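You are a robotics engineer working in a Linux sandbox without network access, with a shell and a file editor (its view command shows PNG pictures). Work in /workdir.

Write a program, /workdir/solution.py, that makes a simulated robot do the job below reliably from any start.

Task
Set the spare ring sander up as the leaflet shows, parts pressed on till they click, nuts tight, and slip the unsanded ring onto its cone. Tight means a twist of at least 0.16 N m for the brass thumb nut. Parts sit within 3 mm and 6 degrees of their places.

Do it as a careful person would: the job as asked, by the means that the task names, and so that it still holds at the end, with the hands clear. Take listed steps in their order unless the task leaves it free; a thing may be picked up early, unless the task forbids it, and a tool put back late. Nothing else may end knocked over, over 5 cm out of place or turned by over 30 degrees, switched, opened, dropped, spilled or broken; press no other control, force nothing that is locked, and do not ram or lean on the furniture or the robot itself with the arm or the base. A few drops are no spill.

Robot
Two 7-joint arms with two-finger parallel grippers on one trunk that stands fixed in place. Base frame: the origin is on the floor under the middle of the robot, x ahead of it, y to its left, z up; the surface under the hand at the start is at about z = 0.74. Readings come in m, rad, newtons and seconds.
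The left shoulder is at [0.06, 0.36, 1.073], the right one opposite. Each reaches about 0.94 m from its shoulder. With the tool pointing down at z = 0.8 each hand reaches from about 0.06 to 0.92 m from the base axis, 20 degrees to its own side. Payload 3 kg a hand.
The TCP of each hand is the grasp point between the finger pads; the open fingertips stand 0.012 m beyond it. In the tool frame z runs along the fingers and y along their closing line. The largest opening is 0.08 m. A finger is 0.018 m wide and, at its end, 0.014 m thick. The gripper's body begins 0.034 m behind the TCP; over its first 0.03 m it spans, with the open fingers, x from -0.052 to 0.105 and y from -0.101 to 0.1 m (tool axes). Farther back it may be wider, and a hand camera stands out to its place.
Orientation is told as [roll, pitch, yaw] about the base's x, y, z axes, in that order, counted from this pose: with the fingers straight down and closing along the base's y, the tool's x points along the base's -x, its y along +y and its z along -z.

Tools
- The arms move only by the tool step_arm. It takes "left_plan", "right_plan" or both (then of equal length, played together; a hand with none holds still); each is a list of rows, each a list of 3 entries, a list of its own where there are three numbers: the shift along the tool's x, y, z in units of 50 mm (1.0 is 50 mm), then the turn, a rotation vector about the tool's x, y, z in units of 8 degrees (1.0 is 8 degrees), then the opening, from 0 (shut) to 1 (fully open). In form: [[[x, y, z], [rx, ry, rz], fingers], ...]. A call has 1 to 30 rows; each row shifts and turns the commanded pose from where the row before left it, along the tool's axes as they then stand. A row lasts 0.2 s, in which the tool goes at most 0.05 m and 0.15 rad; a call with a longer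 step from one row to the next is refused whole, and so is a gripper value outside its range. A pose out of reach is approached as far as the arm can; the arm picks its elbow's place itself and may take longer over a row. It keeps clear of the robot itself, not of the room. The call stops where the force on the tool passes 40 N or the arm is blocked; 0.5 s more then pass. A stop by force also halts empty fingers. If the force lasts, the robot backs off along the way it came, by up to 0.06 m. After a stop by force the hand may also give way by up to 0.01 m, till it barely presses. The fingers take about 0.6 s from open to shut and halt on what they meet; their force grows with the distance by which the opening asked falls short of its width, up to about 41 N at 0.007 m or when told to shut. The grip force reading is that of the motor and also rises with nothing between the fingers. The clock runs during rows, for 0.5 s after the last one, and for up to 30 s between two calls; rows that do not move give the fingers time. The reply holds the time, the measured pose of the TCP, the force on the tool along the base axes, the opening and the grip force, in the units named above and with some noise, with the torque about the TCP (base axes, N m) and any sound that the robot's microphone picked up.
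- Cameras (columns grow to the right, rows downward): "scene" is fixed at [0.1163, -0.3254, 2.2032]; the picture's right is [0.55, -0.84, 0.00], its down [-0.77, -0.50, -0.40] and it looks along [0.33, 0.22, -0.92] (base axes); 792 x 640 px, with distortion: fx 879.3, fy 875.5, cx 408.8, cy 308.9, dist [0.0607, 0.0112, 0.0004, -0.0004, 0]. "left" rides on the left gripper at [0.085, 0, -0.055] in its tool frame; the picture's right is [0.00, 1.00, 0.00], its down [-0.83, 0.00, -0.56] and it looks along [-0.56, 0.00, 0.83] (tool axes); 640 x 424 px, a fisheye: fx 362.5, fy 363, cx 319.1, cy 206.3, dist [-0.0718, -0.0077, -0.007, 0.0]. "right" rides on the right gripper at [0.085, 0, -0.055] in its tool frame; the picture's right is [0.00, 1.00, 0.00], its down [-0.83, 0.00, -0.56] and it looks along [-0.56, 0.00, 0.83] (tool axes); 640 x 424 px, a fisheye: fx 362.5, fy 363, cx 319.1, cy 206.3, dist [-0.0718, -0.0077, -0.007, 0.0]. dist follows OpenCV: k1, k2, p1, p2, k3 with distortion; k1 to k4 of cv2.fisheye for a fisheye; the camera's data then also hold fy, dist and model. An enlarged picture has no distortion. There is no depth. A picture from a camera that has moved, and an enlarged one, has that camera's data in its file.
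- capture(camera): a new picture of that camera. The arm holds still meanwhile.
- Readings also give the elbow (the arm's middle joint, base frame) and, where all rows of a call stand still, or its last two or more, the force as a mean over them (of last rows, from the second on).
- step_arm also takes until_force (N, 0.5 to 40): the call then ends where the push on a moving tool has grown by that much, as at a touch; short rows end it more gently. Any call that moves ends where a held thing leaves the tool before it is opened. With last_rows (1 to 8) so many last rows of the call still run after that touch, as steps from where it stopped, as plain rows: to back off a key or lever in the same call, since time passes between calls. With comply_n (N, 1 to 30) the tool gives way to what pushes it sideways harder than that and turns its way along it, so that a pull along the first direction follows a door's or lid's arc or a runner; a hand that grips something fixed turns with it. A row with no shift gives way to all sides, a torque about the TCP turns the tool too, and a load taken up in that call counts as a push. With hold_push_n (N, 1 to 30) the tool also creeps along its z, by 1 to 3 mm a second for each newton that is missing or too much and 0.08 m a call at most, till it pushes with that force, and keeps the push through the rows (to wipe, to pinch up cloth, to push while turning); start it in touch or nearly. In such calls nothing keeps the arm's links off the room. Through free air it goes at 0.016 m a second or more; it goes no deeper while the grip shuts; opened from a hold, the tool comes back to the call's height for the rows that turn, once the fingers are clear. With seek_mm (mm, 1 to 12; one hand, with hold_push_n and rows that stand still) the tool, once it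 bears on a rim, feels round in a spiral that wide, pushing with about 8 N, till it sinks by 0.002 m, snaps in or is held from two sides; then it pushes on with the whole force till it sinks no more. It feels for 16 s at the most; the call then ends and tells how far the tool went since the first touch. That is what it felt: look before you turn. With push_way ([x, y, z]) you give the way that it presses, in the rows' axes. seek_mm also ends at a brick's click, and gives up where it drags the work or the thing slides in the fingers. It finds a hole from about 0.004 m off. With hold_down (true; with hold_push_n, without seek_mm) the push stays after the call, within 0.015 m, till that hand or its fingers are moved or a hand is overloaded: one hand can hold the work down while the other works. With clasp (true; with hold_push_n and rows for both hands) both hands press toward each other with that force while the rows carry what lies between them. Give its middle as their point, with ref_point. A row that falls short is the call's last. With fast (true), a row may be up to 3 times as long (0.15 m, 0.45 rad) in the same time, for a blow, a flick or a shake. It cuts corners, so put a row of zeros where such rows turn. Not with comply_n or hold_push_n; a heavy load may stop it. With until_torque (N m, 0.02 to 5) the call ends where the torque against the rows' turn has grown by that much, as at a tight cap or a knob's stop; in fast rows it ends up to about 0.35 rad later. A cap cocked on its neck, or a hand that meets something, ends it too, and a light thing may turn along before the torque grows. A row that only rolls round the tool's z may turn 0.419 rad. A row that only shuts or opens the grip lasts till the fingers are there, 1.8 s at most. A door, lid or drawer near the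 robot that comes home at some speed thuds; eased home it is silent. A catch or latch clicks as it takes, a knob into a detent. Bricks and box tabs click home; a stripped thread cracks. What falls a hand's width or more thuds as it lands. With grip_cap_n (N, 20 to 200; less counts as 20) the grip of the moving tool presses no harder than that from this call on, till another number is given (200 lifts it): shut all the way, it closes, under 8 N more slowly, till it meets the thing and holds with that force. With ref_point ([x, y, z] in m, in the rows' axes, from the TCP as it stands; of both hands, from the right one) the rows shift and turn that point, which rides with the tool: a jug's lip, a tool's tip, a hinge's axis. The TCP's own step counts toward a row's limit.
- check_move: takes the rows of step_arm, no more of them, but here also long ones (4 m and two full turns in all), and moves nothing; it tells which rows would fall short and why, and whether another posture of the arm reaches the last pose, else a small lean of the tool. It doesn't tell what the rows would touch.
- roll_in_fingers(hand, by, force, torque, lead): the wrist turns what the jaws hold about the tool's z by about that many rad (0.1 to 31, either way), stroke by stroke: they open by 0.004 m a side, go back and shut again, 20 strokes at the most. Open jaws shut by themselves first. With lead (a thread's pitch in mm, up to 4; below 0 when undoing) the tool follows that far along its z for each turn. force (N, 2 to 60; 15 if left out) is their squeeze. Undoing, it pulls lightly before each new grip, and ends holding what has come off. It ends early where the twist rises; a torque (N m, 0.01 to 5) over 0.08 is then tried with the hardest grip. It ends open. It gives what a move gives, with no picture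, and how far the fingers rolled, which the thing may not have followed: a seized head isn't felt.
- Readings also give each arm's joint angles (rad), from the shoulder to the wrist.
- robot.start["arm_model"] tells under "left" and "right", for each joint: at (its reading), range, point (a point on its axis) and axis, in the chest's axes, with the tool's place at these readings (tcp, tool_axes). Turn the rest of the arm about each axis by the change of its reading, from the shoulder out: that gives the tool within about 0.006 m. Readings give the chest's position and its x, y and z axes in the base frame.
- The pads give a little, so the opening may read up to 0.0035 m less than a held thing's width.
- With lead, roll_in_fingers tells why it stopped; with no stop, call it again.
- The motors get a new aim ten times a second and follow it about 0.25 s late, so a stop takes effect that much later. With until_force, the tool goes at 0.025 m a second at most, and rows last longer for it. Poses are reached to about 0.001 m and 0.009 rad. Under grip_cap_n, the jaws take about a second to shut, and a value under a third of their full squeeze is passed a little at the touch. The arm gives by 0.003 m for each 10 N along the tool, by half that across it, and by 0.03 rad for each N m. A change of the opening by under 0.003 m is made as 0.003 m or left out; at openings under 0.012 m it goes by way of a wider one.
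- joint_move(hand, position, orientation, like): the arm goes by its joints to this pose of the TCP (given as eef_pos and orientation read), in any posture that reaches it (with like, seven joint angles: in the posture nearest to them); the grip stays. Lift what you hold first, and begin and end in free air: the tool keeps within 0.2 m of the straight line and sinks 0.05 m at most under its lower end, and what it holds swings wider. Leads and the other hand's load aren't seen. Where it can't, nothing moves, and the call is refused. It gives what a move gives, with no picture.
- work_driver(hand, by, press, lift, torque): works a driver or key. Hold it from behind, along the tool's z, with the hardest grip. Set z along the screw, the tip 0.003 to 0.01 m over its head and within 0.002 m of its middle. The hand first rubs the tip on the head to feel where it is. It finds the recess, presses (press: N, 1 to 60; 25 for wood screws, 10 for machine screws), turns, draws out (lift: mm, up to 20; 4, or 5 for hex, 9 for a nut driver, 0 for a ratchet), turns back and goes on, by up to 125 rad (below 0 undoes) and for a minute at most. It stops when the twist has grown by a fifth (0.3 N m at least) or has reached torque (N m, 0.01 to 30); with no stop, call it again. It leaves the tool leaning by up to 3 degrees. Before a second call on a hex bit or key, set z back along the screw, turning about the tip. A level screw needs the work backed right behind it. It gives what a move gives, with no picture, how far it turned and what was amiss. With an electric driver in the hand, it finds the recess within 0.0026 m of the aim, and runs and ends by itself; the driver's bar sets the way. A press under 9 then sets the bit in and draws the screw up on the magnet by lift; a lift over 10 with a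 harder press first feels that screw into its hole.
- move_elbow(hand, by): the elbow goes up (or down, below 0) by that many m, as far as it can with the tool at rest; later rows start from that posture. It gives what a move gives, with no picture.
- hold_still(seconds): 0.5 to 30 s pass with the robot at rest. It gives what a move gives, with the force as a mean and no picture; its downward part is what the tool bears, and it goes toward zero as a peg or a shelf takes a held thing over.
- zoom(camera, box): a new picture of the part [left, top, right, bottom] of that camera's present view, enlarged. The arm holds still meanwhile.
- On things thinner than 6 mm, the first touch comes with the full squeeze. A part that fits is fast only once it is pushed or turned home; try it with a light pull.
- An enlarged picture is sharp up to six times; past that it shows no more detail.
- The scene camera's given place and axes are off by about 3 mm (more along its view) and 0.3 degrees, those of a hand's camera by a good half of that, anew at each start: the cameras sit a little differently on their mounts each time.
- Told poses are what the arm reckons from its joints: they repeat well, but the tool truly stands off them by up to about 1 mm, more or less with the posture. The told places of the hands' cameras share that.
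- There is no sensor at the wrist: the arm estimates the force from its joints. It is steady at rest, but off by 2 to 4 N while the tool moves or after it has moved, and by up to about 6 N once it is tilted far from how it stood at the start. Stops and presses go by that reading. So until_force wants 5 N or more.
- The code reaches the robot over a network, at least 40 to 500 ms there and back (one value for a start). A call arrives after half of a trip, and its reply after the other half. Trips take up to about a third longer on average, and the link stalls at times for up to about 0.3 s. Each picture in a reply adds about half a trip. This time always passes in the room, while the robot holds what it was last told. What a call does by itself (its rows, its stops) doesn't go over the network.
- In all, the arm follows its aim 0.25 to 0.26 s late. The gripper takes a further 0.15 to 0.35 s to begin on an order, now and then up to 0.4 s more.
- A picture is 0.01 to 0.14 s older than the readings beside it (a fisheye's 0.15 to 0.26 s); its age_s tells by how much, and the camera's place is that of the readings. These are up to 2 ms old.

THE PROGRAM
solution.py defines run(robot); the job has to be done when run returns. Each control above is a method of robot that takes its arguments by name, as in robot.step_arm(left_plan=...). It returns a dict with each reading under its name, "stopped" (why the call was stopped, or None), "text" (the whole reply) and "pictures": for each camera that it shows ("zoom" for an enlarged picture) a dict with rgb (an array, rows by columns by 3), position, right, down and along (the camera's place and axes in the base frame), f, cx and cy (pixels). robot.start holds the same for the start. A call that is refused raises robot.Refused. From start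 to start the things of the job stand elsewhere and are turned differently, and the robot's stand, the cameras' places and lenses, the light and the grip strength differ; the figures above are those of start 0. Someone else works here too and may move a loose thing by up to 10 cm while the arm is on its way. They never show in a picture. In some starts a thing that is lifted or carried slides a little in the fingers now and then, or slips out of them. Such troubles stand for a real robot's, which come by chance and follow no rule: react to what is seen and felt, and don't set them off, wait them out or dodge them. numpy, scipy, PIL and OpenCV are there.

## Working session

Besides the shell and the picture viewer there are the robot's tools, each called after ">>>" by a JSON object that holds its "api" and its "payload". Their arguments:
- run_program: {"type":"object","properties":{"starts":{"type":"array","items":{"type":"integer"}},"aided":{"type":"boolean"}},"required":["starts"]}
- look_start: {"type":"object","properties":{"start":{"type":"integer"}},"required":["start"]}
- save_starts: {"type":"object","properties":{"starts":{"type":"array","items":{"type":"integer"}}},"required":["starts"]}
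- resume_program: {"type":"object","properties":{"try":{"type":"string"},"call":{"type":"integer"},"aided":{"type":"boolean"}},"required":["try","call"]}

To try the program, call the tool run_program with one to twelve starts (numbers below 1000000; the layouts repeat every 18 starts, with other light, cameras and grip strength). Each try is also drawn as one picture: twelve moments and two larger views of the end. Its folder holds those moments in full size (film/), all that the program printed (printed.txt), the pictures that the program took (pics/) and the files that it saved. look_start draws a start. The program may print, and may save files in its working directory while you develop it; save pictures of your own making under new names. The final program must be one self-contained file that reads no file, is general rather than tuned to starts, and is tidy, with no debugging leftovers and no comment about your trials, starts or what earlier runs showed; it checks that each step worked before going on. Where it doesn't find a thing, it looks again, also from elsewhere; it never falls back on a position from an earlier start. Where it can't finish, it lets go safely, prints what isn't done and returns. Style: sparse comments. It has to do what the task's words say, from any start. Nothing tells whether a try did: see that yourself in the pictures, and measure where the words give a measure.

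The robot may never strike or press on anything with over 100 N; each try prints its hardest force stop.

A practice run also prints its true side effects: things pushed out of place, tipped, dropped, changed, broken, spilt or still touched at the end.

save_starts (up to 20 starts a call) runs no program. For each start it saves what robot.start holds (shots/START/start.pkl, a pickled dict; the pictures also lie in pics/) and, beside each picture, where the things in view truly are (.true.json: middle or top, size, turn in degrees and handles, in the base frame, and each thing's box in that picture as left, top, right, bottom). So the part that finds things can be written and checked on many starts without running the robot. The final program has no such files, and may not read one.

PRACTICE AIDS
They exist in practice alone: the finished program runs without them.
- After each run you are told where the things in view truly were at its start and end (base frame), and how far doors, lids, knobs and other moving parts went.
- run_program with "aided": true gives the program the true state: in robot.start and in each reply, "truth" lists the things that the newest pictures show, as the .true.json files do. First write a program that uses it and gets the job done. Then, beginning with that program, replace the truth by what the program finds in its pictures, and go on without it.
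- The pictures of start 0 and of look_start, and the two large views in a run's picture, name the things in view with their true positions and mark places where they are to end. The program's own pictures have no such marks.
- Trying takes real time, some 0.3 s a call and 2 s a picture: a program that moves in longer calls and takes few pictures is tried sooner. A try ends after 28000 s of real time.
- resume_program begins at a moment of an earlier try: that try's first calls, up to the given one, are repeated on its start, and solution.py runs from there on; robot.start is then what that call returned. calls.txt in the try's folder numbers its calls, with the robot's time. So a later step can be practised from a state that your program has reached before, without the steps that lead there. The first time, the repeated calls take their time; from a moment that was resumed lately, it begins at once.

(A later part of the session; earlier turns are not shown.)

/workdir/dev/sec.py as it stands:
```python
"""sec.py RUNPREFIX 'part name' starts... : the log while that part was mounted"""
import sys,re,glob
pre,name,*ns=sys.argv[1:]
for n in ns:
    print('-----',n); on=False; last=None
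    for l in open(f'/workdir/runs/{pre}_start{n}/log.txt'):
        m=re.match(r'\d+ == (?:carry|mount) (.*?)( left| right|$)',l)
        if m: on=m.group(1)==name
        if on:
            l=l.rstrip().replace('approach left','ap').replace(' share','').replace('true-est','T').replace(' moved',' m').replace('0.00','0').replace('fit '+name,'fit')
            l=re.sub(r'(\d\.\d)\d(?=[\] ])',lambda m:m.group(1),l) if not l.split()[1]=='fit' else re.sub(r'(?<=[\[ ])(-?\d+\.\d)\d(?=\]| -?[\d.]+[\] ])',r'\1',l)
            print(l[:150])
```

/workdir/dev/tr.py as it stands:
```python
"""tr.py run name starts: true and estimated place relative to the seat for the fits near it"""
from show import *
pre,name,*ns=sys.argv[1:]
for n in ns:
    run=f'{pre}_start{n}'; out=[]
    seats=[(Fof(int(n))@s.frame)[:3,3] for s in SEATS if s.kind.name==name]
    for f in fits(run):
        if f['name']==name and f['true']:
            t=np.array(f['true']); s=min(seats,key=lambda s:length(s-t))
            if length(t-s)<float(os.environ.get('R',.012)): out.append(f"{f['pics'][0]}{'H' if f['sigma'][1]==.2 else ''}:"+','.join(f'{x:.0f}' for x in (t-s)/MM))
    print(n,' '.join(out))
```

```bash
cd /workdir/dev && R=.04 python3 tr.py 013 "steel taper" 0 2 3 4 5 6 7 12 13 16; python3 sec.py 013 "steel taper" 0 5 7 13 | cut -c1-120 | sed 's/stopped in row.*hand): //' | awk '/-----/{c=0} c++<34'
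```

```text
0 402H:0,-36,-2 408H:0,0,0 410H:0,-30,0 414H:-2,-2,-1 416H:-2,-29,-2 422H:-2,-13,-6 438H:1,-36,-1 446H:0,-2,-2 448H:0,-31,-3 453H:0,-2,-1 457:0,-2,-2 467:0,-2,-2 477:0,-2,-2 487:0,-2,-2 497:0,-2,-2 507:0,-2,-2 517:0,-2,-2 527:0,-2,-2 537:0,-2,-2 547:0,-2,-2 557:0,-2,-2
2 367H:0,-36,-1 375H:1,-1,0 377H:1,-29,0 384H:-1,-2,-2 386H:-1,-29,-1 392H:0,-1,-1 410H:-1,-37,0 419H:0,-1,-1 423:1,-2,-2 433:0,-2,-2 443:1,-2,-2 453:0,-2,-2 463:0,-2,-2 473:0,-2,-2 483:0,-2,-2 493:0,-2,-2 503:0,-2,-2 513:1,-2,-2
3 338H:1,-35,-2 343H:-1,-2,-1 345H:0,-31,-1 353H:-1,-2,-1 355H:-1,-31,-1 360H:-1,-2,-1 376H:0,-37,-3 381H:0,-2,-1 383H:0,-31,-1 388H:0,-14,-6 390H:0,-31,-6 395H:-1,-2,-2 411H:0,-35,-5 416H:0,-12,-5 418H:0,-33,-6 423H:-1,-2,-2 425H:0,-32,-1 430H:0,-2,-2
4 398H:1,-34,-2 403H:0,-1,-1 405H:0,-29,-1 410H:-1,-14,-8 412H:-1,-29,-8 417H:0,-14,-7
5 339H:-3,-38,1 339H:-3,-38,1 343H:-2,-22,8
6 455H:0,-36,-2 462H:-1,-1,-1 464H:-1,-29,-2 470H:-1,-2,-1 472H:-2,-30,-1 477H:-1,-15,-5 495H:-1,-36,0 501H:1,-1,-1 505:0,0,0
7 481H:0,-32,-6
12 521H:0,-35,-2 528H:0,-2,-2 530H:0,-31,-1 536H:-1,-2,-2 538H:0,-29,-1 562H:0,-36,-2 567H:0,-2,0 569H:1,-30,0 574H:0,-2,-2 576H:0,-30,-2 581H:-1,-16,-16
13 343H:0,-35,0 349H:1,-1,0 351H:1,-30,0 359H:0,-2,-2 361H:0,-29,-1 369H:0,-2,-2 387H:1,-36,-1 392H:-1,-13,-6 394H:-1,-34,-6 399H:-1,-14,-7 401H:-1,-34,-7 406H:0,-8,-3 422H:0,-36,-1 428H:0,-1,-1 430H:0,-27,0 437H:-1,-10,-4 439H:-2,-33,-3 445H:0,-2,-2
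16 327H:0,-36,0 337H:-1,-2,0 339H:0,-31,0 346H:0,-2,0 348H:1,-31,1 354H:-1,-2,0 371H:1,-36,0 377H:0,-2,0 379H:0,-32,-1 387H:-1,-2,-1 389H:-2,-31,-1 396H:-1,-2,-1 414H:1,-36,-1 421H:0,-2,-1 423H:0,-31,-2 430H:-1,-2,0 432H:-1,-31,0 440H:-1,-2,-1
----- 0
1269 == carry steel taper right 90/-15 > 90/-15 True 1.30
1278 fit STUB [392 394] 0.73 m [-1.1 0.4 -1.8] [0 0 -0.3] at [736.4 49.6 739.1] 0.15
1283 fit [396] 0.87 m [-1.9 0.0 -0.5] [0 0 -0.3] T [0.7 2.3 -0.5]
1287 ap 0.1 side [-0.4 0.2 -0] of 10 F [-0.9 2.5 0.5] False
1288 gripped 21.6 for 21.7
1294 fit [402] 0.63 m [1.6 -0.2 0.7] [0.0 0.0 -0.4] T [-0.4 2.4 0.0]
1299 ap -0.2 side [0.2 0 0.5] of 8 F [-2.7 0.5 -1.1] False
1302 ap 5.3 side [0.3 0 1.0] of 10 F [0.9 -0.9 -0.4] True
1304 ap 5.2 side [0.3 0 0.1] of 10 F [-0.2 -0.6 -0.4] True
1313 HEARD [heard: snap]
1313 STOPPED it sank and bears again, or is held from two sides; the commanded pose is no
1313 felt 2.7 [0.1 -2.7 1.4]
1313 fit [408] 0.79 m [2.6 0.1 -1.3] [-0.1 -1.3 -0.1] T [0.2 6.0 -0.9]
1316 HEARD [heard: pop]
1316 fit [410] 0.78 m [0.1 0.2 0.1] [-0.1 -0.4 0.0] T [-0.0 6.2 -0.1]
1321 ap 3.6 side [0.4 -0 -0.9] of 8 F [-1.9 -6.4 -1.9] False
1327 STOPPED it sank and bears again, or is held from two sides; the commanded pose is no
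1327 felt 7.1 [-0.2 -7.1 2.4]
1327 fit [414] 0.63 m [1.8 0.3 -0.7] [-0.1 1.0 0.4] T [0.0 7.4 -3.3]
1330 fit [416] 0.79 m [-1.3 0.2 2.0] [-0.0 -2.3 -0.0] T [0.1 5.5 -0.9]
1334 ap 9.8 side [0.1 -0 -0.6] of 8 F [-1.1 3.6 -2.2] True
1338 ap 3.0 side [0.1 0 0.0] of 8 F [0.1 2.4 1.3] True
1340 ap 3.0 side [0.1 0 -0] of 8 F [-3.6 -2.9 2.5] False
1347 STOPPED it sank and bears again, or is held from two sides; the commanded pose is no
1347 felt 18.5 [-0.6 -18.5 0.9]
1347 fit [422] 0.79 m [0.1 0.1 0.6] [-0.2 -6.5 -0.5] T [0.0 5.8 -2.1]
1350 TROUBLE steel taper it does not go on
1353 fit [425] 0.77 m [0.4 0.0 -0.0] [-0.0 -0.8 0.0] T [4.8 2.7 -1.3]
1358 ap 2.6 side [0.3 0.0 0] of 6 F [0.5 2.6 -0.3] True
1359 ap 2.6 side [0.1 0 0] of 6 F [-1.2 2.7 3.3] False
1363 == carry steel taper right 30/-15 > 90/-10 True 0.95
1369 fit [432] 0.81 m [2.1 2.9 0.8] [0 0 0.5] T [1.8 0.1 -1.0]
1373 ap 0.2 side [0.5 0.5 0.0] of 10 F [-0.9 1.3 1.1] False
----- 5
1036 == carry steel taper right 90/-15 > 90/-15 True 1.42
1045 fit STUB [327 329] 0.69 m [-5.5 -4.1 0.6] [0 0 0.0] at [733.6 -3.8 742.3] 0.10
1049 fit [331] 0.86 m [-4.6 -3.8 -0.0] [0 0 0.2] T [2.4 3.5 -1.6]
1049 == carry steel taper right 90/-5 > 90/-5 True 0.98
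1056 fit [333] 0.74 m [0.3 0.9 0.3] [0 0 -0.0] T [2.1 2.6 -2.0]
1060 ap 0.0 side [0.5 0.0 -0.0] of 10 F [-0.5 1.6 1.1] False
1061 gripped 21.4 for 21.7
1066 fit [339] 0.30 m [-0.1 0.1 -1.4] [-0.1 0.0 0.0] T [0.1 2.5 -2.9]
1066 fit [339] 0.49 m [-18.9 0.2 4.5] [-0.3 -4.9 0.1] T [0.3 -17.0 4.5]
1071 ap 0.2 side [0.0 0 -0.0] of 8 F [-0.3 -0.6 -1.1] False
1074 ap 2.4 side [1.5 0 0.6] of 10 F [-0.6 -5.4 0.3] False
1074 fit [343] 0.51 m [-0.7 0.2 0.5] [-0.6 0.3 0] T [-0.1 -18.2 5.4]
1074 in -0.5 clicks 0
1076 ap 5.6 side [1.4 0 0.7] of 18 F [-0.7 -10.1 0.2] False
1080 fit [347] 0.15 m [-0.1 0.0 2.5] [-0.5 0.2 -0] T [-11.2 -24.3 -64.8]
1083 fit [349] 0.22 m [0 -0.2 -2.0] [-0.7 0.0 -0] T [-11.4 -28.8 -64.9]
1086 fit [351] 0.16 m [-0.0 -0.2 -0.2] [-0.3 0.0 -0] T [-11.4 -27.0 -64.9]
1086 TROUBLE steel taper it is not on its seat
1086 == find steel taper
1088 local [[0.4 [719.2 -188.2]] [0.2 [659.2 -41.2]]]
1088 fit [354] 0.46 m [-6.2 -11.1 -0.0] [0 0 -6.8] T [11.0 3.3 17.1]
1088 fit [354] 0.65 m [0.2 5.2 0] [0 0 -1.8] T [4.5 -13.0 17.1]
1088 TROUBLE steel taper no grip will do
----- 7
1719 == carry steel taper right 90/-15 > 90/-15 True 1.32
1728 fit STUB [471 473] 0.73 m [-0.4 0.4 -2.7] [0 0 -0.2] at [736.7 49.6 738.5] -0.06
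1733 fit [475] 0.84 m [-0.1 -4.5 1.2] [0 0 -0.3] T [-0.2 5.8 -2.3]
1736 ap 0.0 side [-0.1 0.2 -0] of 10 F [0.2 1.1 1.1] False
1737 gripped 21.5 for 21.7
1742 fit [481] 0.70 m [-1.0 -0.0 -0.8] [0.0 -1.2 0.3] T [0.6 4.2 -4.3]
1745 ap 8.4 side [0.0 -0 -0.7] of 8 F [0.1 0.5 -1.7] True
1748 ap 7.5 side [0.2 -0 -0.7] of 8 F [0.4 0.9 -1.6] True
1749 HEARD [heard: thud]
1749 STOPPED the held thing left the tool; the commanded pose is now the measured one
1749 TROUBLE steel taper it slipped out of the fingers
1749 == find steel taper
1751 local [[0.3 [736.3 -125.6]]]
1751 fit [488] 0.43 m [-10.6 -23.8 -0.0] [0 0 -3.4] T [12.3 14.4 19.7]
1751 fit [488] 0.58 m [-0.9 -2.9 -0.1] [0 0 -2.4] T [2.6 -6.4 19.8]
1751 TROUBLE steel taper no grip will do
----- 13
1098 == carry steel taper right 90/-15 > 90/-15 True 1.53
1108 fit STUB [333 335] 0.70 m [0.3 -1.6 -0.2] [0 0 0.1] at [737.2 -50.6 739.7] -0.11
1111 fit [337] 0.89 m [0.1 -3.2 0.2] [0 0 0.3] T [0.3 1.4 -0.1]
1115 ap -0.1 side [-0.1 -0.2 -0] of 10 F [0.8 -0.7 1.1] False
1116 gripped 21.8 for 21.7
1122 fit [343] 0.85 m [4.3 -0.0 -1.9] [-0.0 -0.3 -0.3] T [-0.5 6.2 -0.7]
1127 ap 0.6 side [-0.0 0 0.9] of 8 F [-0.3 -1.2 0.6] False
1128 ap 14.8 side [0.0 -0 1.2] of 10 F [0.5 2.3 0.1] True
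1130 ap 13.9 side [0.4 -0 0.2] of 10 F [1.0 -0.6 -0.2] True
1142 STOPPED it sank and bears again, or is held from two sides; the commanded pose is no
1142 felt 6.5 [0.6 -6.5 1.9]
1142 fit [349] 0.82 m [0.9 0.0 0.1] [0.0 -2.3 0.2] T [0.0 7.2 -0.7]
1146 fit [351] 0.81 m [-0.0 -0.2 -0.0] [0.0 -0.2 -0.1] T [-0.2 6.7 -0.8]
1150 ap 9.9 side [0.5 -0 -0.0] of 8 F [0 -0.8 0.1] True
1152 ap 8.2 side [-0.4 -0 0.4] of 8 F [0.1 -1.2 1.3] True
1155 ap 0.6 side [-0.3 -0 0.4] of 8 F [0.4 -4.1 0.6] False
1156 ap 19.1 side [-0.1 0 0.6] of 10 F [0.9 -1.8 0.7] True
1158 ap 18.6 side [-0 0 0] of 10 F [1.8 -0.9 0] True
1162 STOPPED it sank and bears again, or is held from two sides; the commanded pose is no
1162 felt 7.3 [0.2 -7.3 1.7]
1162 fit [359] 0.84 m [0.2 -0.0 0.2] [-0.0 -2.8 -0.0] T [-0.1 6.0 -1.2]
1165 fit [361] 0.81 m [0.1 0.1 0.1] [-0.0 -0.3 -0.0] T [-0.0 6.6 -0.1]
1169 ap 9.9 side [0.0 0 -0.8] of 8 F [0.4 0 -1.9] True
1172 ap 2.6 side [-0.3 -0 1.2] of 8 F [0.6 -2.6 -2.1] True
1174 ap 2.3 side [-0 -0 0.1] of 8 F [0.6 -6.9 -3.4] False
1175 ap 23.0 side [0.1 -0 0.4] of 10 F [1.2 -1.6 -2.9] True
1177 ap 22.2 side [-0.3 0 0.3] of 10 F [0.7 -2.3 -4.2] True
1179 STOPPED it sank and bears again, or is held from two sides; the commanded pose is no
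1179 felt 7.1 [0.1 -7.1 2.6]
1179 fit [369] 0.83 m [0.1 0.0 0.7] [-0.0 -2.7 -0.3] T [0.1 5.7 -1.6]
1182 TROUBLE steel taper it does not go on
1185 fit [372] 0.76 m [-0.1 0.2 -0.1] [-0.1 -2.5 0.2] T [4.9 2.8 -0.0]
1190 ap 4.2 side [-0.1 0.0 -0] of 6 F [-0.9 -2.6 1.0] True
```

```bash
cd /workdir/dev && rm -f /tmp/m.png && S=600 C=3 python3 show.py 013_start7 475 481 013_start13 343 349 013_start5 329 339
```

```text
(no output)
```

View /tmp/m.png

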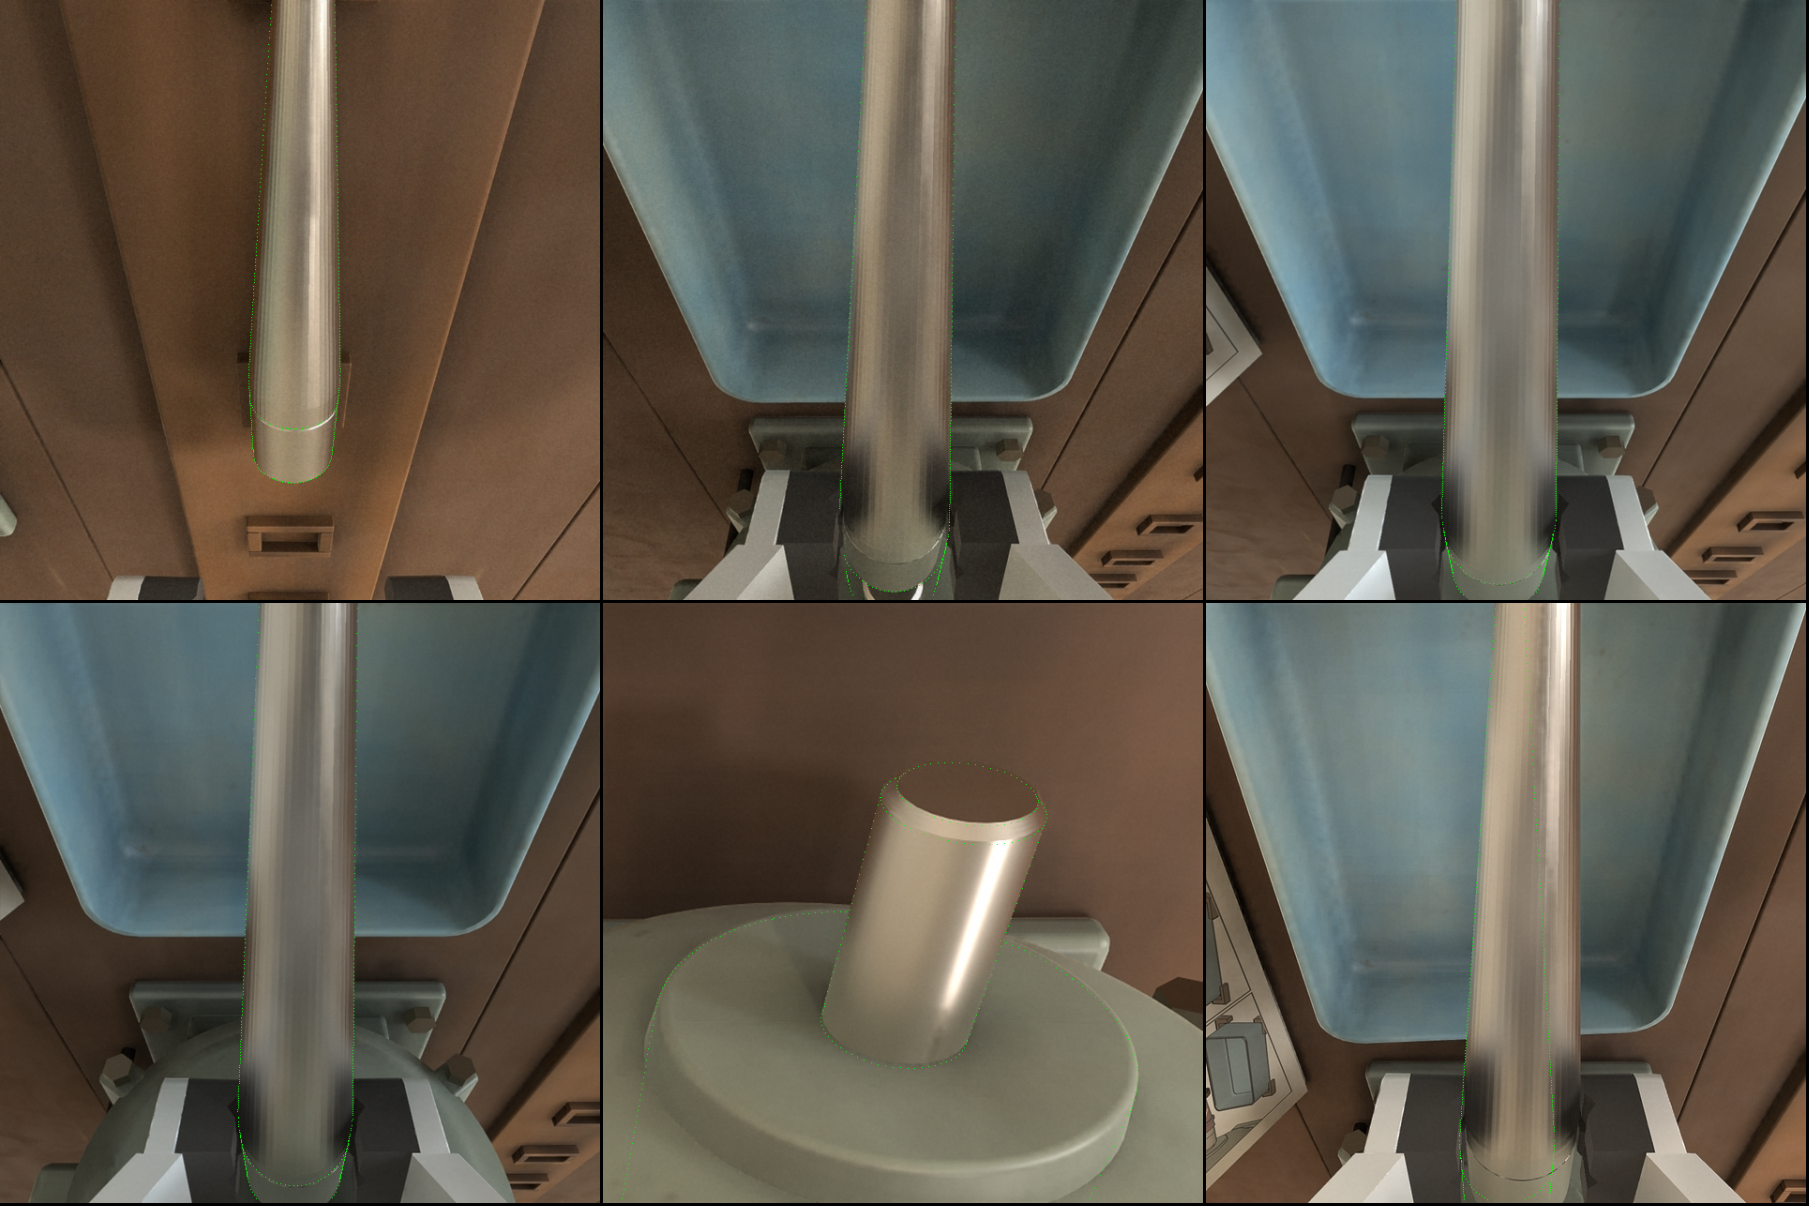

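```bash
cd /workdir/dev && python3 sec.py 013 "steel taper" 0 | cut -c1-120 | sed 's/stopped in row.*hand): //' | sed -n 35,66p;  python3 sec.py 013 "steel taper" 6 | cut -c1-120 | tail -14; for p in "sandpaper cone" "clamp ring" "unsanded ring"; do python3 sec.py 013 "$p" 0 6 2 | cut -c1-120 | sed 's/stopped in row.*hand): //' | awk '/-----/{c=0} c++<22'; done
```

```text
1374 gripped 22.4 for 21.7
1379 fit [438] 0.81 m [3.4 0.0 -2.1] [-0.1 0.0 -0.6] T [0.6 5.0 -1.3]
1383 ap 8.1 side [0.6 0 -0.1] of 8 F [-0.2 1.6 -3.3] True
1385 ap 6.6 side [0.0 -0 0.4] of 8 F [-1.5 1.3 -0.6] True
1388 ap 0.7 side [-0.1 -0 0.7] of 8 F [-3.8 -0.2 -1.1] False
1389 ap 19.6 side [-0.1 -0 0.9] of 10 F [-1.3 1.8 -2.1] True
1391 ap 19.2 side [0 0 0] of 10 F [-0.7 1.6 -1.8] True
1397 STOPPED it sank and bears again, or is held from two sides; the commanded pose is no
1397 felt 5.2 [0.0 -5.2 2.4]
1397 fit [446] 0.80 m [0.8 0.2 0.2] [0.1 -2.4 0.3] T [0.7 4.5 -1.5]
1400 fit [448] 0.77 m [0.6 0.4 0.1] [0.1 -0.8 -0.0] T [0.1 5.5 -1.6]
1405 ap 9.2 side [-0.2 -0 0.0] of 8 F [1.0 2.4 -0.5] True
1406 ap 9.2 side [0.2 0 -0.2] of 8 F [0.3 0.8 0.3] True
1412 STOPPED it sank and bears again, or is held from two sides; the commanded pose is no
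1412 felt 4.9 [0.4 -4.9 3.0]
1412 fit [453] 0.67 m [-2.2 0.0 2.2] [0.0 -2.6 0.2] T [0 1.3 -0.9]
1412 in 2.7 clicks 0
1416 ap 6.3 side [0.3 0 0.2] of 18 F [-6.6 -16.4 1.1] False
1420 fit [457] 0.72 m [-0.5 -0.1 -0.2] [0.4 0.6 0] T [-0.5 0.5 -1.9]
1420 proud 1.5 fast False
1420 == press right 90/0
1429 ap 8.5 side [0.2 0 0.0] of 20 F [-1.4 -14.9 0.4] False
1436 ap 11.7 side [0.6 0.0 0.4] of 30 F [-1.4 -20.7 3.3] False
1444 ap 14.5 side [0.8 0.0 0.2] of 38 F [-2.2 -25.5 4.2] False
1449 fit [467] 0.49 m [-0.2 0.1 1.5] [0.4 0.0 0] T [-0.4 2.0 -1.7]
1449 proud 3.1 fast False
1449 == press right 90/0
1457 ap 7.4 side [0.3 0 0] of 20 F [-2.4 -12.1 1.9] False
1464 ap 10.5 side [0.3 0 -0.1] of 30 F [-4.6 -15.8 2.7] False
1472 ap 13.2 side [0.2 0 0.1] of 38 F [-3.1 -21.8 3.5] False
1477 fit [477] 0.55 m [0.0 0.5 1.0] [0.3 -0.8 0] T [0.0 3.1 -1.8]
1477 proud 4.2 fast False
1609 fit [489] 0.84 m [0.3 -0.2 0.2] [0 0 -0.0] T [0.0 -0.1 0.2]
1614 ap 0.5 side [0.3 0.0 -0] of 10 F [-1.4 -0.3 1.2] False
1615 gripped 22.4 for 21.7
1621 fit [495] 0.76 m [1.0 0.3 -0.2] [-0.0 1.5 0.4] T [-0.2 1.5 -0.8]
1627 ap 4.0 side [0.0 0 0.4] of 8 F [-1.0 -1.2 0] True
1630 ap -0.0 side [-0.2 -0 0.3] of 8 F [-3.5 -2.5 0.7] False
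1632 ap 3.9 side [-0.7 0 0.9] of 10 F [-1.4 -3.3 -0.1] True
1634 ap 3.7 side [-0 0 0.1] of 10 F [-0.5 -8.1 -1.0] False
1634 fit [501] 0.72 m [0.5 -0.2 0.4] [-0.0 0.1 -0.5] T [0.7 2.0 -0.9]
1634 in 2.4 clicks 0
1638 HEARD [heard: snap]
1638 ap 8.9 side [0.1 -0 0.2] of 18 F [-4.0 -18.3 1.3] False
1642 fit [505] 0.85 m [0.2 0.2 0.1] [-0.3 -0.2 0] T [0.2 1.7 -1.0]
1642 proud 0.6 fast True
----- 0
1732 == carry sandpaper cone right 90/0 > 90/0/-15 True 1.20
1739 fit [568] 0.64 m [-2.7 1.9 0.0] [0 0 -0.3] T [0.1 0.5 -1.0]
1743 ap -0.1 side [0.2 0.4 -0.0] of 10 F [-0.7 1.6 1.5] False
1744 gripped 25.9 for 27.0
1750 fit [574] 0.84 m [-1.8 0.1 1.9] [-0.1 1.3 0.0] T [0.6 -1.5 1.2]
1756 ap 0.1 side [0.4 0 -0.3] of 8 F [-2.3 2.8 0.5] False
1765 ap 0.7 side [0.2 0 -0.3] of 10 F [0.2 -1.3 0.1] False
1765 fit [579] 0.86 m [1.5 -0.2 -0.3] [0.3 -0.4 -0.0] T [-0.5 0.2 0.0]
1765 in 0.6 clicks 0
1768 ap 5.1 side [0.6 0 -1.0] of 10.0 F [0.3 -8.5 0.5] False
1772 fit [583] 0.60 m [-0.1 0.0 1.7] [0.5 0.0 0] T [-0.5 -0.3 -2.6]
1772 proud 1.6 fast False
1772 == press right 90/0
1781 ap 8.2 side [0.0 0 -0.0] of 20 F [-1.4 -12.2 1.3] False
1788 HEARD [heard: snap]
1788 ap 10.4 side [0.3 0 0.3] of 30 F [-2.9 -17.9 0.9] False
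1791 fit [590] 0.56 m [-0.3 0.3 1.5] [-0.0 -0.3 0] T [-0.1 3.2 -1.3]
1791 proud 3.2 fast True
1791 == press right 90/0
1799 ap 5.8 side [0.0 0 0.2] of 20 F [0 -9.2 1.4] False
1806 ap 9.0 side [0.3 0 0.2] of 30 F [-2.2 -14.4 1.8] False
----- 6
1642 == carry sandpaper cone right 90/0 > 90/0 True 0.40
1646 fit [507] 0.75 m [-0.1 0.4 0.0] [0 0 -0.1] T [-0.0 0.6 0.4]
1651 ap 0.3 side [0.1 0.2 0] of 10 F [-0.7 0.4 3.3] False
1653 gripped 26.2 for 27.0
1658 fit [513] 0.84 m [-1.8 -0.0 1.2] [0.0 0.9 0.3] T [0.5 -0.8 1.3]
1664 ap 0.1 side [-0 -0 -0.1] of 8 F [-1.5 -1.7 2.1] False
1674 ap 0.7 side [0.0 -0 0.0] of 10 F [-0.3 -1.2 0.9] False
1674 fit [518] 0.83 m [0.9 -0.2 -0.3] [0.3 0.3 0.0] T [-0.3 0.3 0.7]
1674 in 0.2 clicks 0
1678 ap 4.5 side [0.2 -0 -0.3] of 10.0 F [-3.0 -10.2 2.5] False
1682 fit [522] 0.79 m [-0.3 0.4 1.1] [-0.0 -0.2 -0] T [0.0 1.2 0.2]
1682 proud 0.1 fast False
1682 == press right 90/0
1692 ap 8.6 side [0.3 -0 0.3] of 20 F [-2.8 -15.8 3.1] False
1700 HEARD [heard: snap]
1700 ap 10.9 side [0.2 -0 0.6] of 30 F [-4.9 -20.1 4.6] False
1702 fit [529] 0.66 m [0.2 -0.3 -1.4] [0.0 -0.0 -0] T [-0.3 0.8 1.0]
1702 proud -1.2 fast True
----- 2
1454 == carry sandpaper cone right 90/0 > 90/0 True 0.95
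1459 fit [524] 0.77 m [1.2 -0.0 1.0] [0 0 0.1] T [0.1 -0.1 0.2]
1463 ap 0.2 side [-0.0 -0.2 -0] of 10 F [-0.9 -0.8 -0.1] False
1465 gripped 26.2 for 27.0
1471 fit [530] 0.80 m [-1.5 -0.2 0.6] [0.2 0.5 -0.3] T [0.0 -1.3 0.8]
1476 ap 0.2 side [0.0 0 0.6] of 8 F [-2.6 -0.7 -1.3] False
1485 ap 1.7 side [0.2 -0 -0.0] of 10 F [-0.2 -6.2 -2.1] False
1485 fit [535] 0.82 m [1.2 -0.0 -0.2] [0.0 -0.5 0.0] T [-0.2 -0.0 0.6]
1485 in 1.0 clicks 0
1488 ap 6.5 side [0.7 -0 -0.5] of 10.0 F [-0.1 -14.3 -1.9] False
1492 fit [539] 0.58 m [0.0 0.2 0.4] [0.3 -0.1 -0] T [-0.2 -1.1 -3.2]
1492 proud 0.3 fast False
1492 == press right 90/0
1501 ap 9.4 side [1.1 -0 0.2] of 20 F [-2.2 -16.3 -0.7] False
1509 HEARD [heard: snap]
1509 ap 11.9 side [1.1 -0 1.0] of 30 F [-7.7 -21.2 2.6] False
1511 fit [546] 0.59 m [-0.3 -0.5 2.3] [0.2 -0.2 0] T [0.1 3.1 -1.9]
1511 proud 2.6 fast True
1511 == press right 90/0
1519 ap 6.8 side [0.6 -0 0.7] of 20 F [-5.1 -12.4 -0.1] False
1526 ap 9.9 side [0.7 -0 1.0] of 30 F [-6.6 -17.1 2.2] False
----- 0
1933 == carry clamp ring right 90/10 > 92/10/-15 True 1.36
1944 fit [642] 0.87 m [-3.6 0.9 0.1] [0 0 -0.4] T [0.2 1.4 -1.1]
1948 ap -0.1 side [0.2 0.1 -0.0] of 10 F [0.3 2.4 0.4] False
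1950 gripped 27.5 for 28.6
1953 fit [648] 0.95 m [-0.3 -0.0 0.7] [0.0 0.4 0.1] T [-0.1 1.3 0.4]
1959 ap 0.0 side [-0.1 0 -0.5] of 8 F [-0.5 1.8 -0.1] False
1968 ap 2.7 side [1.1 0 -0.5] of 10 F [-0.4 -3.5 1.3] False
1968 fit [653] 0.94 m [0.5 -0.1 0.4] [0.1 -0.1 -0.0] T [0.0 1.3 -0.2]
1968 in 1.3 clicks 0
1971 ap 7.2 side [0.7 0 -0.7] of 18 F [-0.4 -12.0 2.4] False
1975 fit [657] 0.93 m [-0.3 0.2 2.1] [0.9 -1.8 0] T [-0.2 1.0 -0.1]
1975 proud 2.1 fast False
1975 == press right 90/0
1984 ap 8.0 side [0.6 0.0 -0.1] of 20 F [-2.2 -13.8 1.9] False
1991 HEARD [heard: snap, snap]
1991 ap 9.4 side [1.2 0.0 0.5] of 30 F [-1.3 -16.9 3.0] False
1994 fit [664] 0.96 m [1.5 1.1 -3.0] [-0.5 1.6 -0] T [0.4 2.0 -0.0]
1994 proud -0.8 fast True
----- 6
1702 == carry clamp ring right 90/0 > 90/0 True 0.46
1707 fit [531] 0.92 m [-0.0 -0.0 0.9] [0 0 -0.1] T [-0.1 1.1 -0.4]
1712 ap -0.1 side [0.2 -0.4 -0.0] of 10 F [-0.7 -0.3 2.7] False
1713 gripped 27.4 for 28.6
1718 fit [537] 0.94 m [-0.1 -0.1 0.2] [0.1 0 0.1] T [-0.2 1.2 0.6]
1724 ap -0.1 side [-0.2 -0 0.4] of 8 F [-1.6 -2.1 1.3] False
1733 ap 1.8 side [-0.0 0 0.7] of 10 F [-4.1 -5.8 4.3] False
1733 fit [542] 0.94 m [0.0 -0.3 0.3] [0.3 -0.0 0.1] T [-0.4 1.8 -0.0]
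1733 in 0.5 clicks 0
1737 ap 6.2 side [0.0 -0 0.8] of 18 F [-5.9 -13.7 5.5] False
1741 fit [546] 0.93 m [0.0 0.1 0.4] [0.1 -0.2 -0] T [-0.0 1.1 0.4]
1741 proud 0.0 fast False
1741 == press right 90/0
1750 ap 8.9 side [0.9 0 0.2] of 20 F [-5.3 -17.3 4.2] False
1758 HEARD [heard: snap]
1758 ap 11.6 side [1.0 0 0.4] of 30 F [-5.4 -20.5 4.7] False
1760 fit [553] 0.93 m [0.4 -0.1 -1.0] [-0.0 0.0 -0] T [-0.2 2.1 -0.0]
1760 proud -0.9 fast True
----- 2
1737 == carry clamp ring right 90/0 > 90/0 True 1.41
1748 fit [628] 0.76 m [1.8 0.3 0.5] [0 0 0.9] T [-0.1 -0.4 0.8]
1752 ap 0.4 side [0.2 0.0 -0] of 10 F [-2.2 -1.3 -1.3] False
1753 gripped 27.7 for 28.6
1757 fit [634] 0.93 m [1.6 -0.0 -0.8] [0.0 0.0 0.5] T [0.2 0.8 0.1]
1762 ap -0.1 side [-0.1 -0 0.5] of 8 F [-1.2 -0.2 -1.6] False
1771 ap 2.8 side [0.3 -0 0.6] of 10 F [-2.2 -7.7 -0.7] False
1771 fit [639] 0.94 m [0.5 0.0 0.2] [-0.0 -0.1 0.0] T [-0.3 1.7 0.4]
1771 in 1.6 clicks 0
1774 ap 8.0 side [1.5 -0.0 -0.4] of 18 F [-4.6 -16.4 0.7] False
1779 fit [643] 0.94 m [-0.2 0.8 1.4] [0.5 -2.2 0] T [-0.5 1.2 -0.5]
1779 proud 1.7 fast False
1779 == press right 90/0
1787 ap 8.4 side [1.2 -0.0 0.4] of 20 F [-6.6 -18.0 2.5] False
1794 ap 11.7 side [1.5 -0.0 0.5] of 30 F [-8.8 -23.4 3.8] False
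1803 HEARD [heard: snap, snap]
1803 ap 12.7 side [1.5 -0.0 0.9] of 38 F [-10.6 -27.3 4.7] False
1806 fit [652] 0.94 m [1.7 0.1 -2.8] [-0.1 1.6 0] T [-0.3 1.5 -0.3]
1806 proud -0.9 fast True
1806 TROUBLE unsanded ring no grip will do
----- 0
1994 == carry unsanded ring right 90/-25 > 84/-23/-31 True 4.00
2006 fit [666] 0.92 m [-3.9 1.9 -1.1] [0 0 -0.4] T [0.0 0.5 0.1]
2010 ap 0.0 side [0.2 0.1 -0] of 10 F [0.9 2.1 -1.6] False
2011 gripped 21.6 for 22.3
2015 fit [672] 0.93 m [0.5 -0.0 0.4] [0.1 0.3 -0.0] T [0.3 0.5 0.8]
2020 ap -0.1 side [0.4 0 0.3] of 8 F [-0.3 0.2 -1.6] False
2028 ap 0.4 side [0.0 0 0.2] of 10 F [-1.7 2.3 1.2] False
2028 fit [677] 0.94 m [0.3 0.1 0.2] [-0.2 0.0 0.1] T [0.4 0.6 0.9]
2028 in -1.1 clicks 0
2032 fit [680] 0.97 m [-0.2 0.5 0.5] [1.3 -2.0 -0] T [0.6 0.7 0.7]
2032 proud -1.1 fast False
----- 6
1760 == carry unsanded ring right 90/0 > 90/0 True 1.38
1768 fit [555] 0.89 m [-0.1 0.5 0.3] [0 0 -0.1] T [-0.1 0.5 0.1]
1772 ap 0.3 side [0.7 -0.5 -0.0] of 10 F [-2.2 0.7 1.8] False
1774 gripped 21.2 for 22.3
1778 fit [561] 0.94 m [-0.3 0.0 0.7] [-0.0 -0.1 0.2] T [-0.0 1.0 0.8]
1784 ap 0.1 side [-0.2 0 0.4] of 8 F [-1.3 -1.9 1.4] False
1792 ap 0.7 side [-0.1 0 1.0] of 10 F [-4.0 -3.7 2.6] False
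1792 fit [566] 0.95 m [0.2 -0.1 0.3] [0.2 -0.0 0.0] T [-0.2 1.5 0.7]
1792 in -0.9 clicks 0
1797 fit [569] 0.94 m [-0.1 -0.0 0.0] [-0.2 0.0 -0] T [-0.0 0.4 0.5]
1797 proud -1.6 fast False
1803 off [-0.6 0.0 -1.7] 0.25
----- 2
```

```bash
cd /workdir && ls && wc -l src/*.py
```

```text
dev
pics
runs
shots
solution.py
src
start0
  200 src/a_core.py
  198 src/b_models.py
  212 src/c_vision.py
  169 src/d_arm.py
  253 src/e_plan.py
  401 src/f_job.py
   36 src/z_dev.py
 1469 total
```

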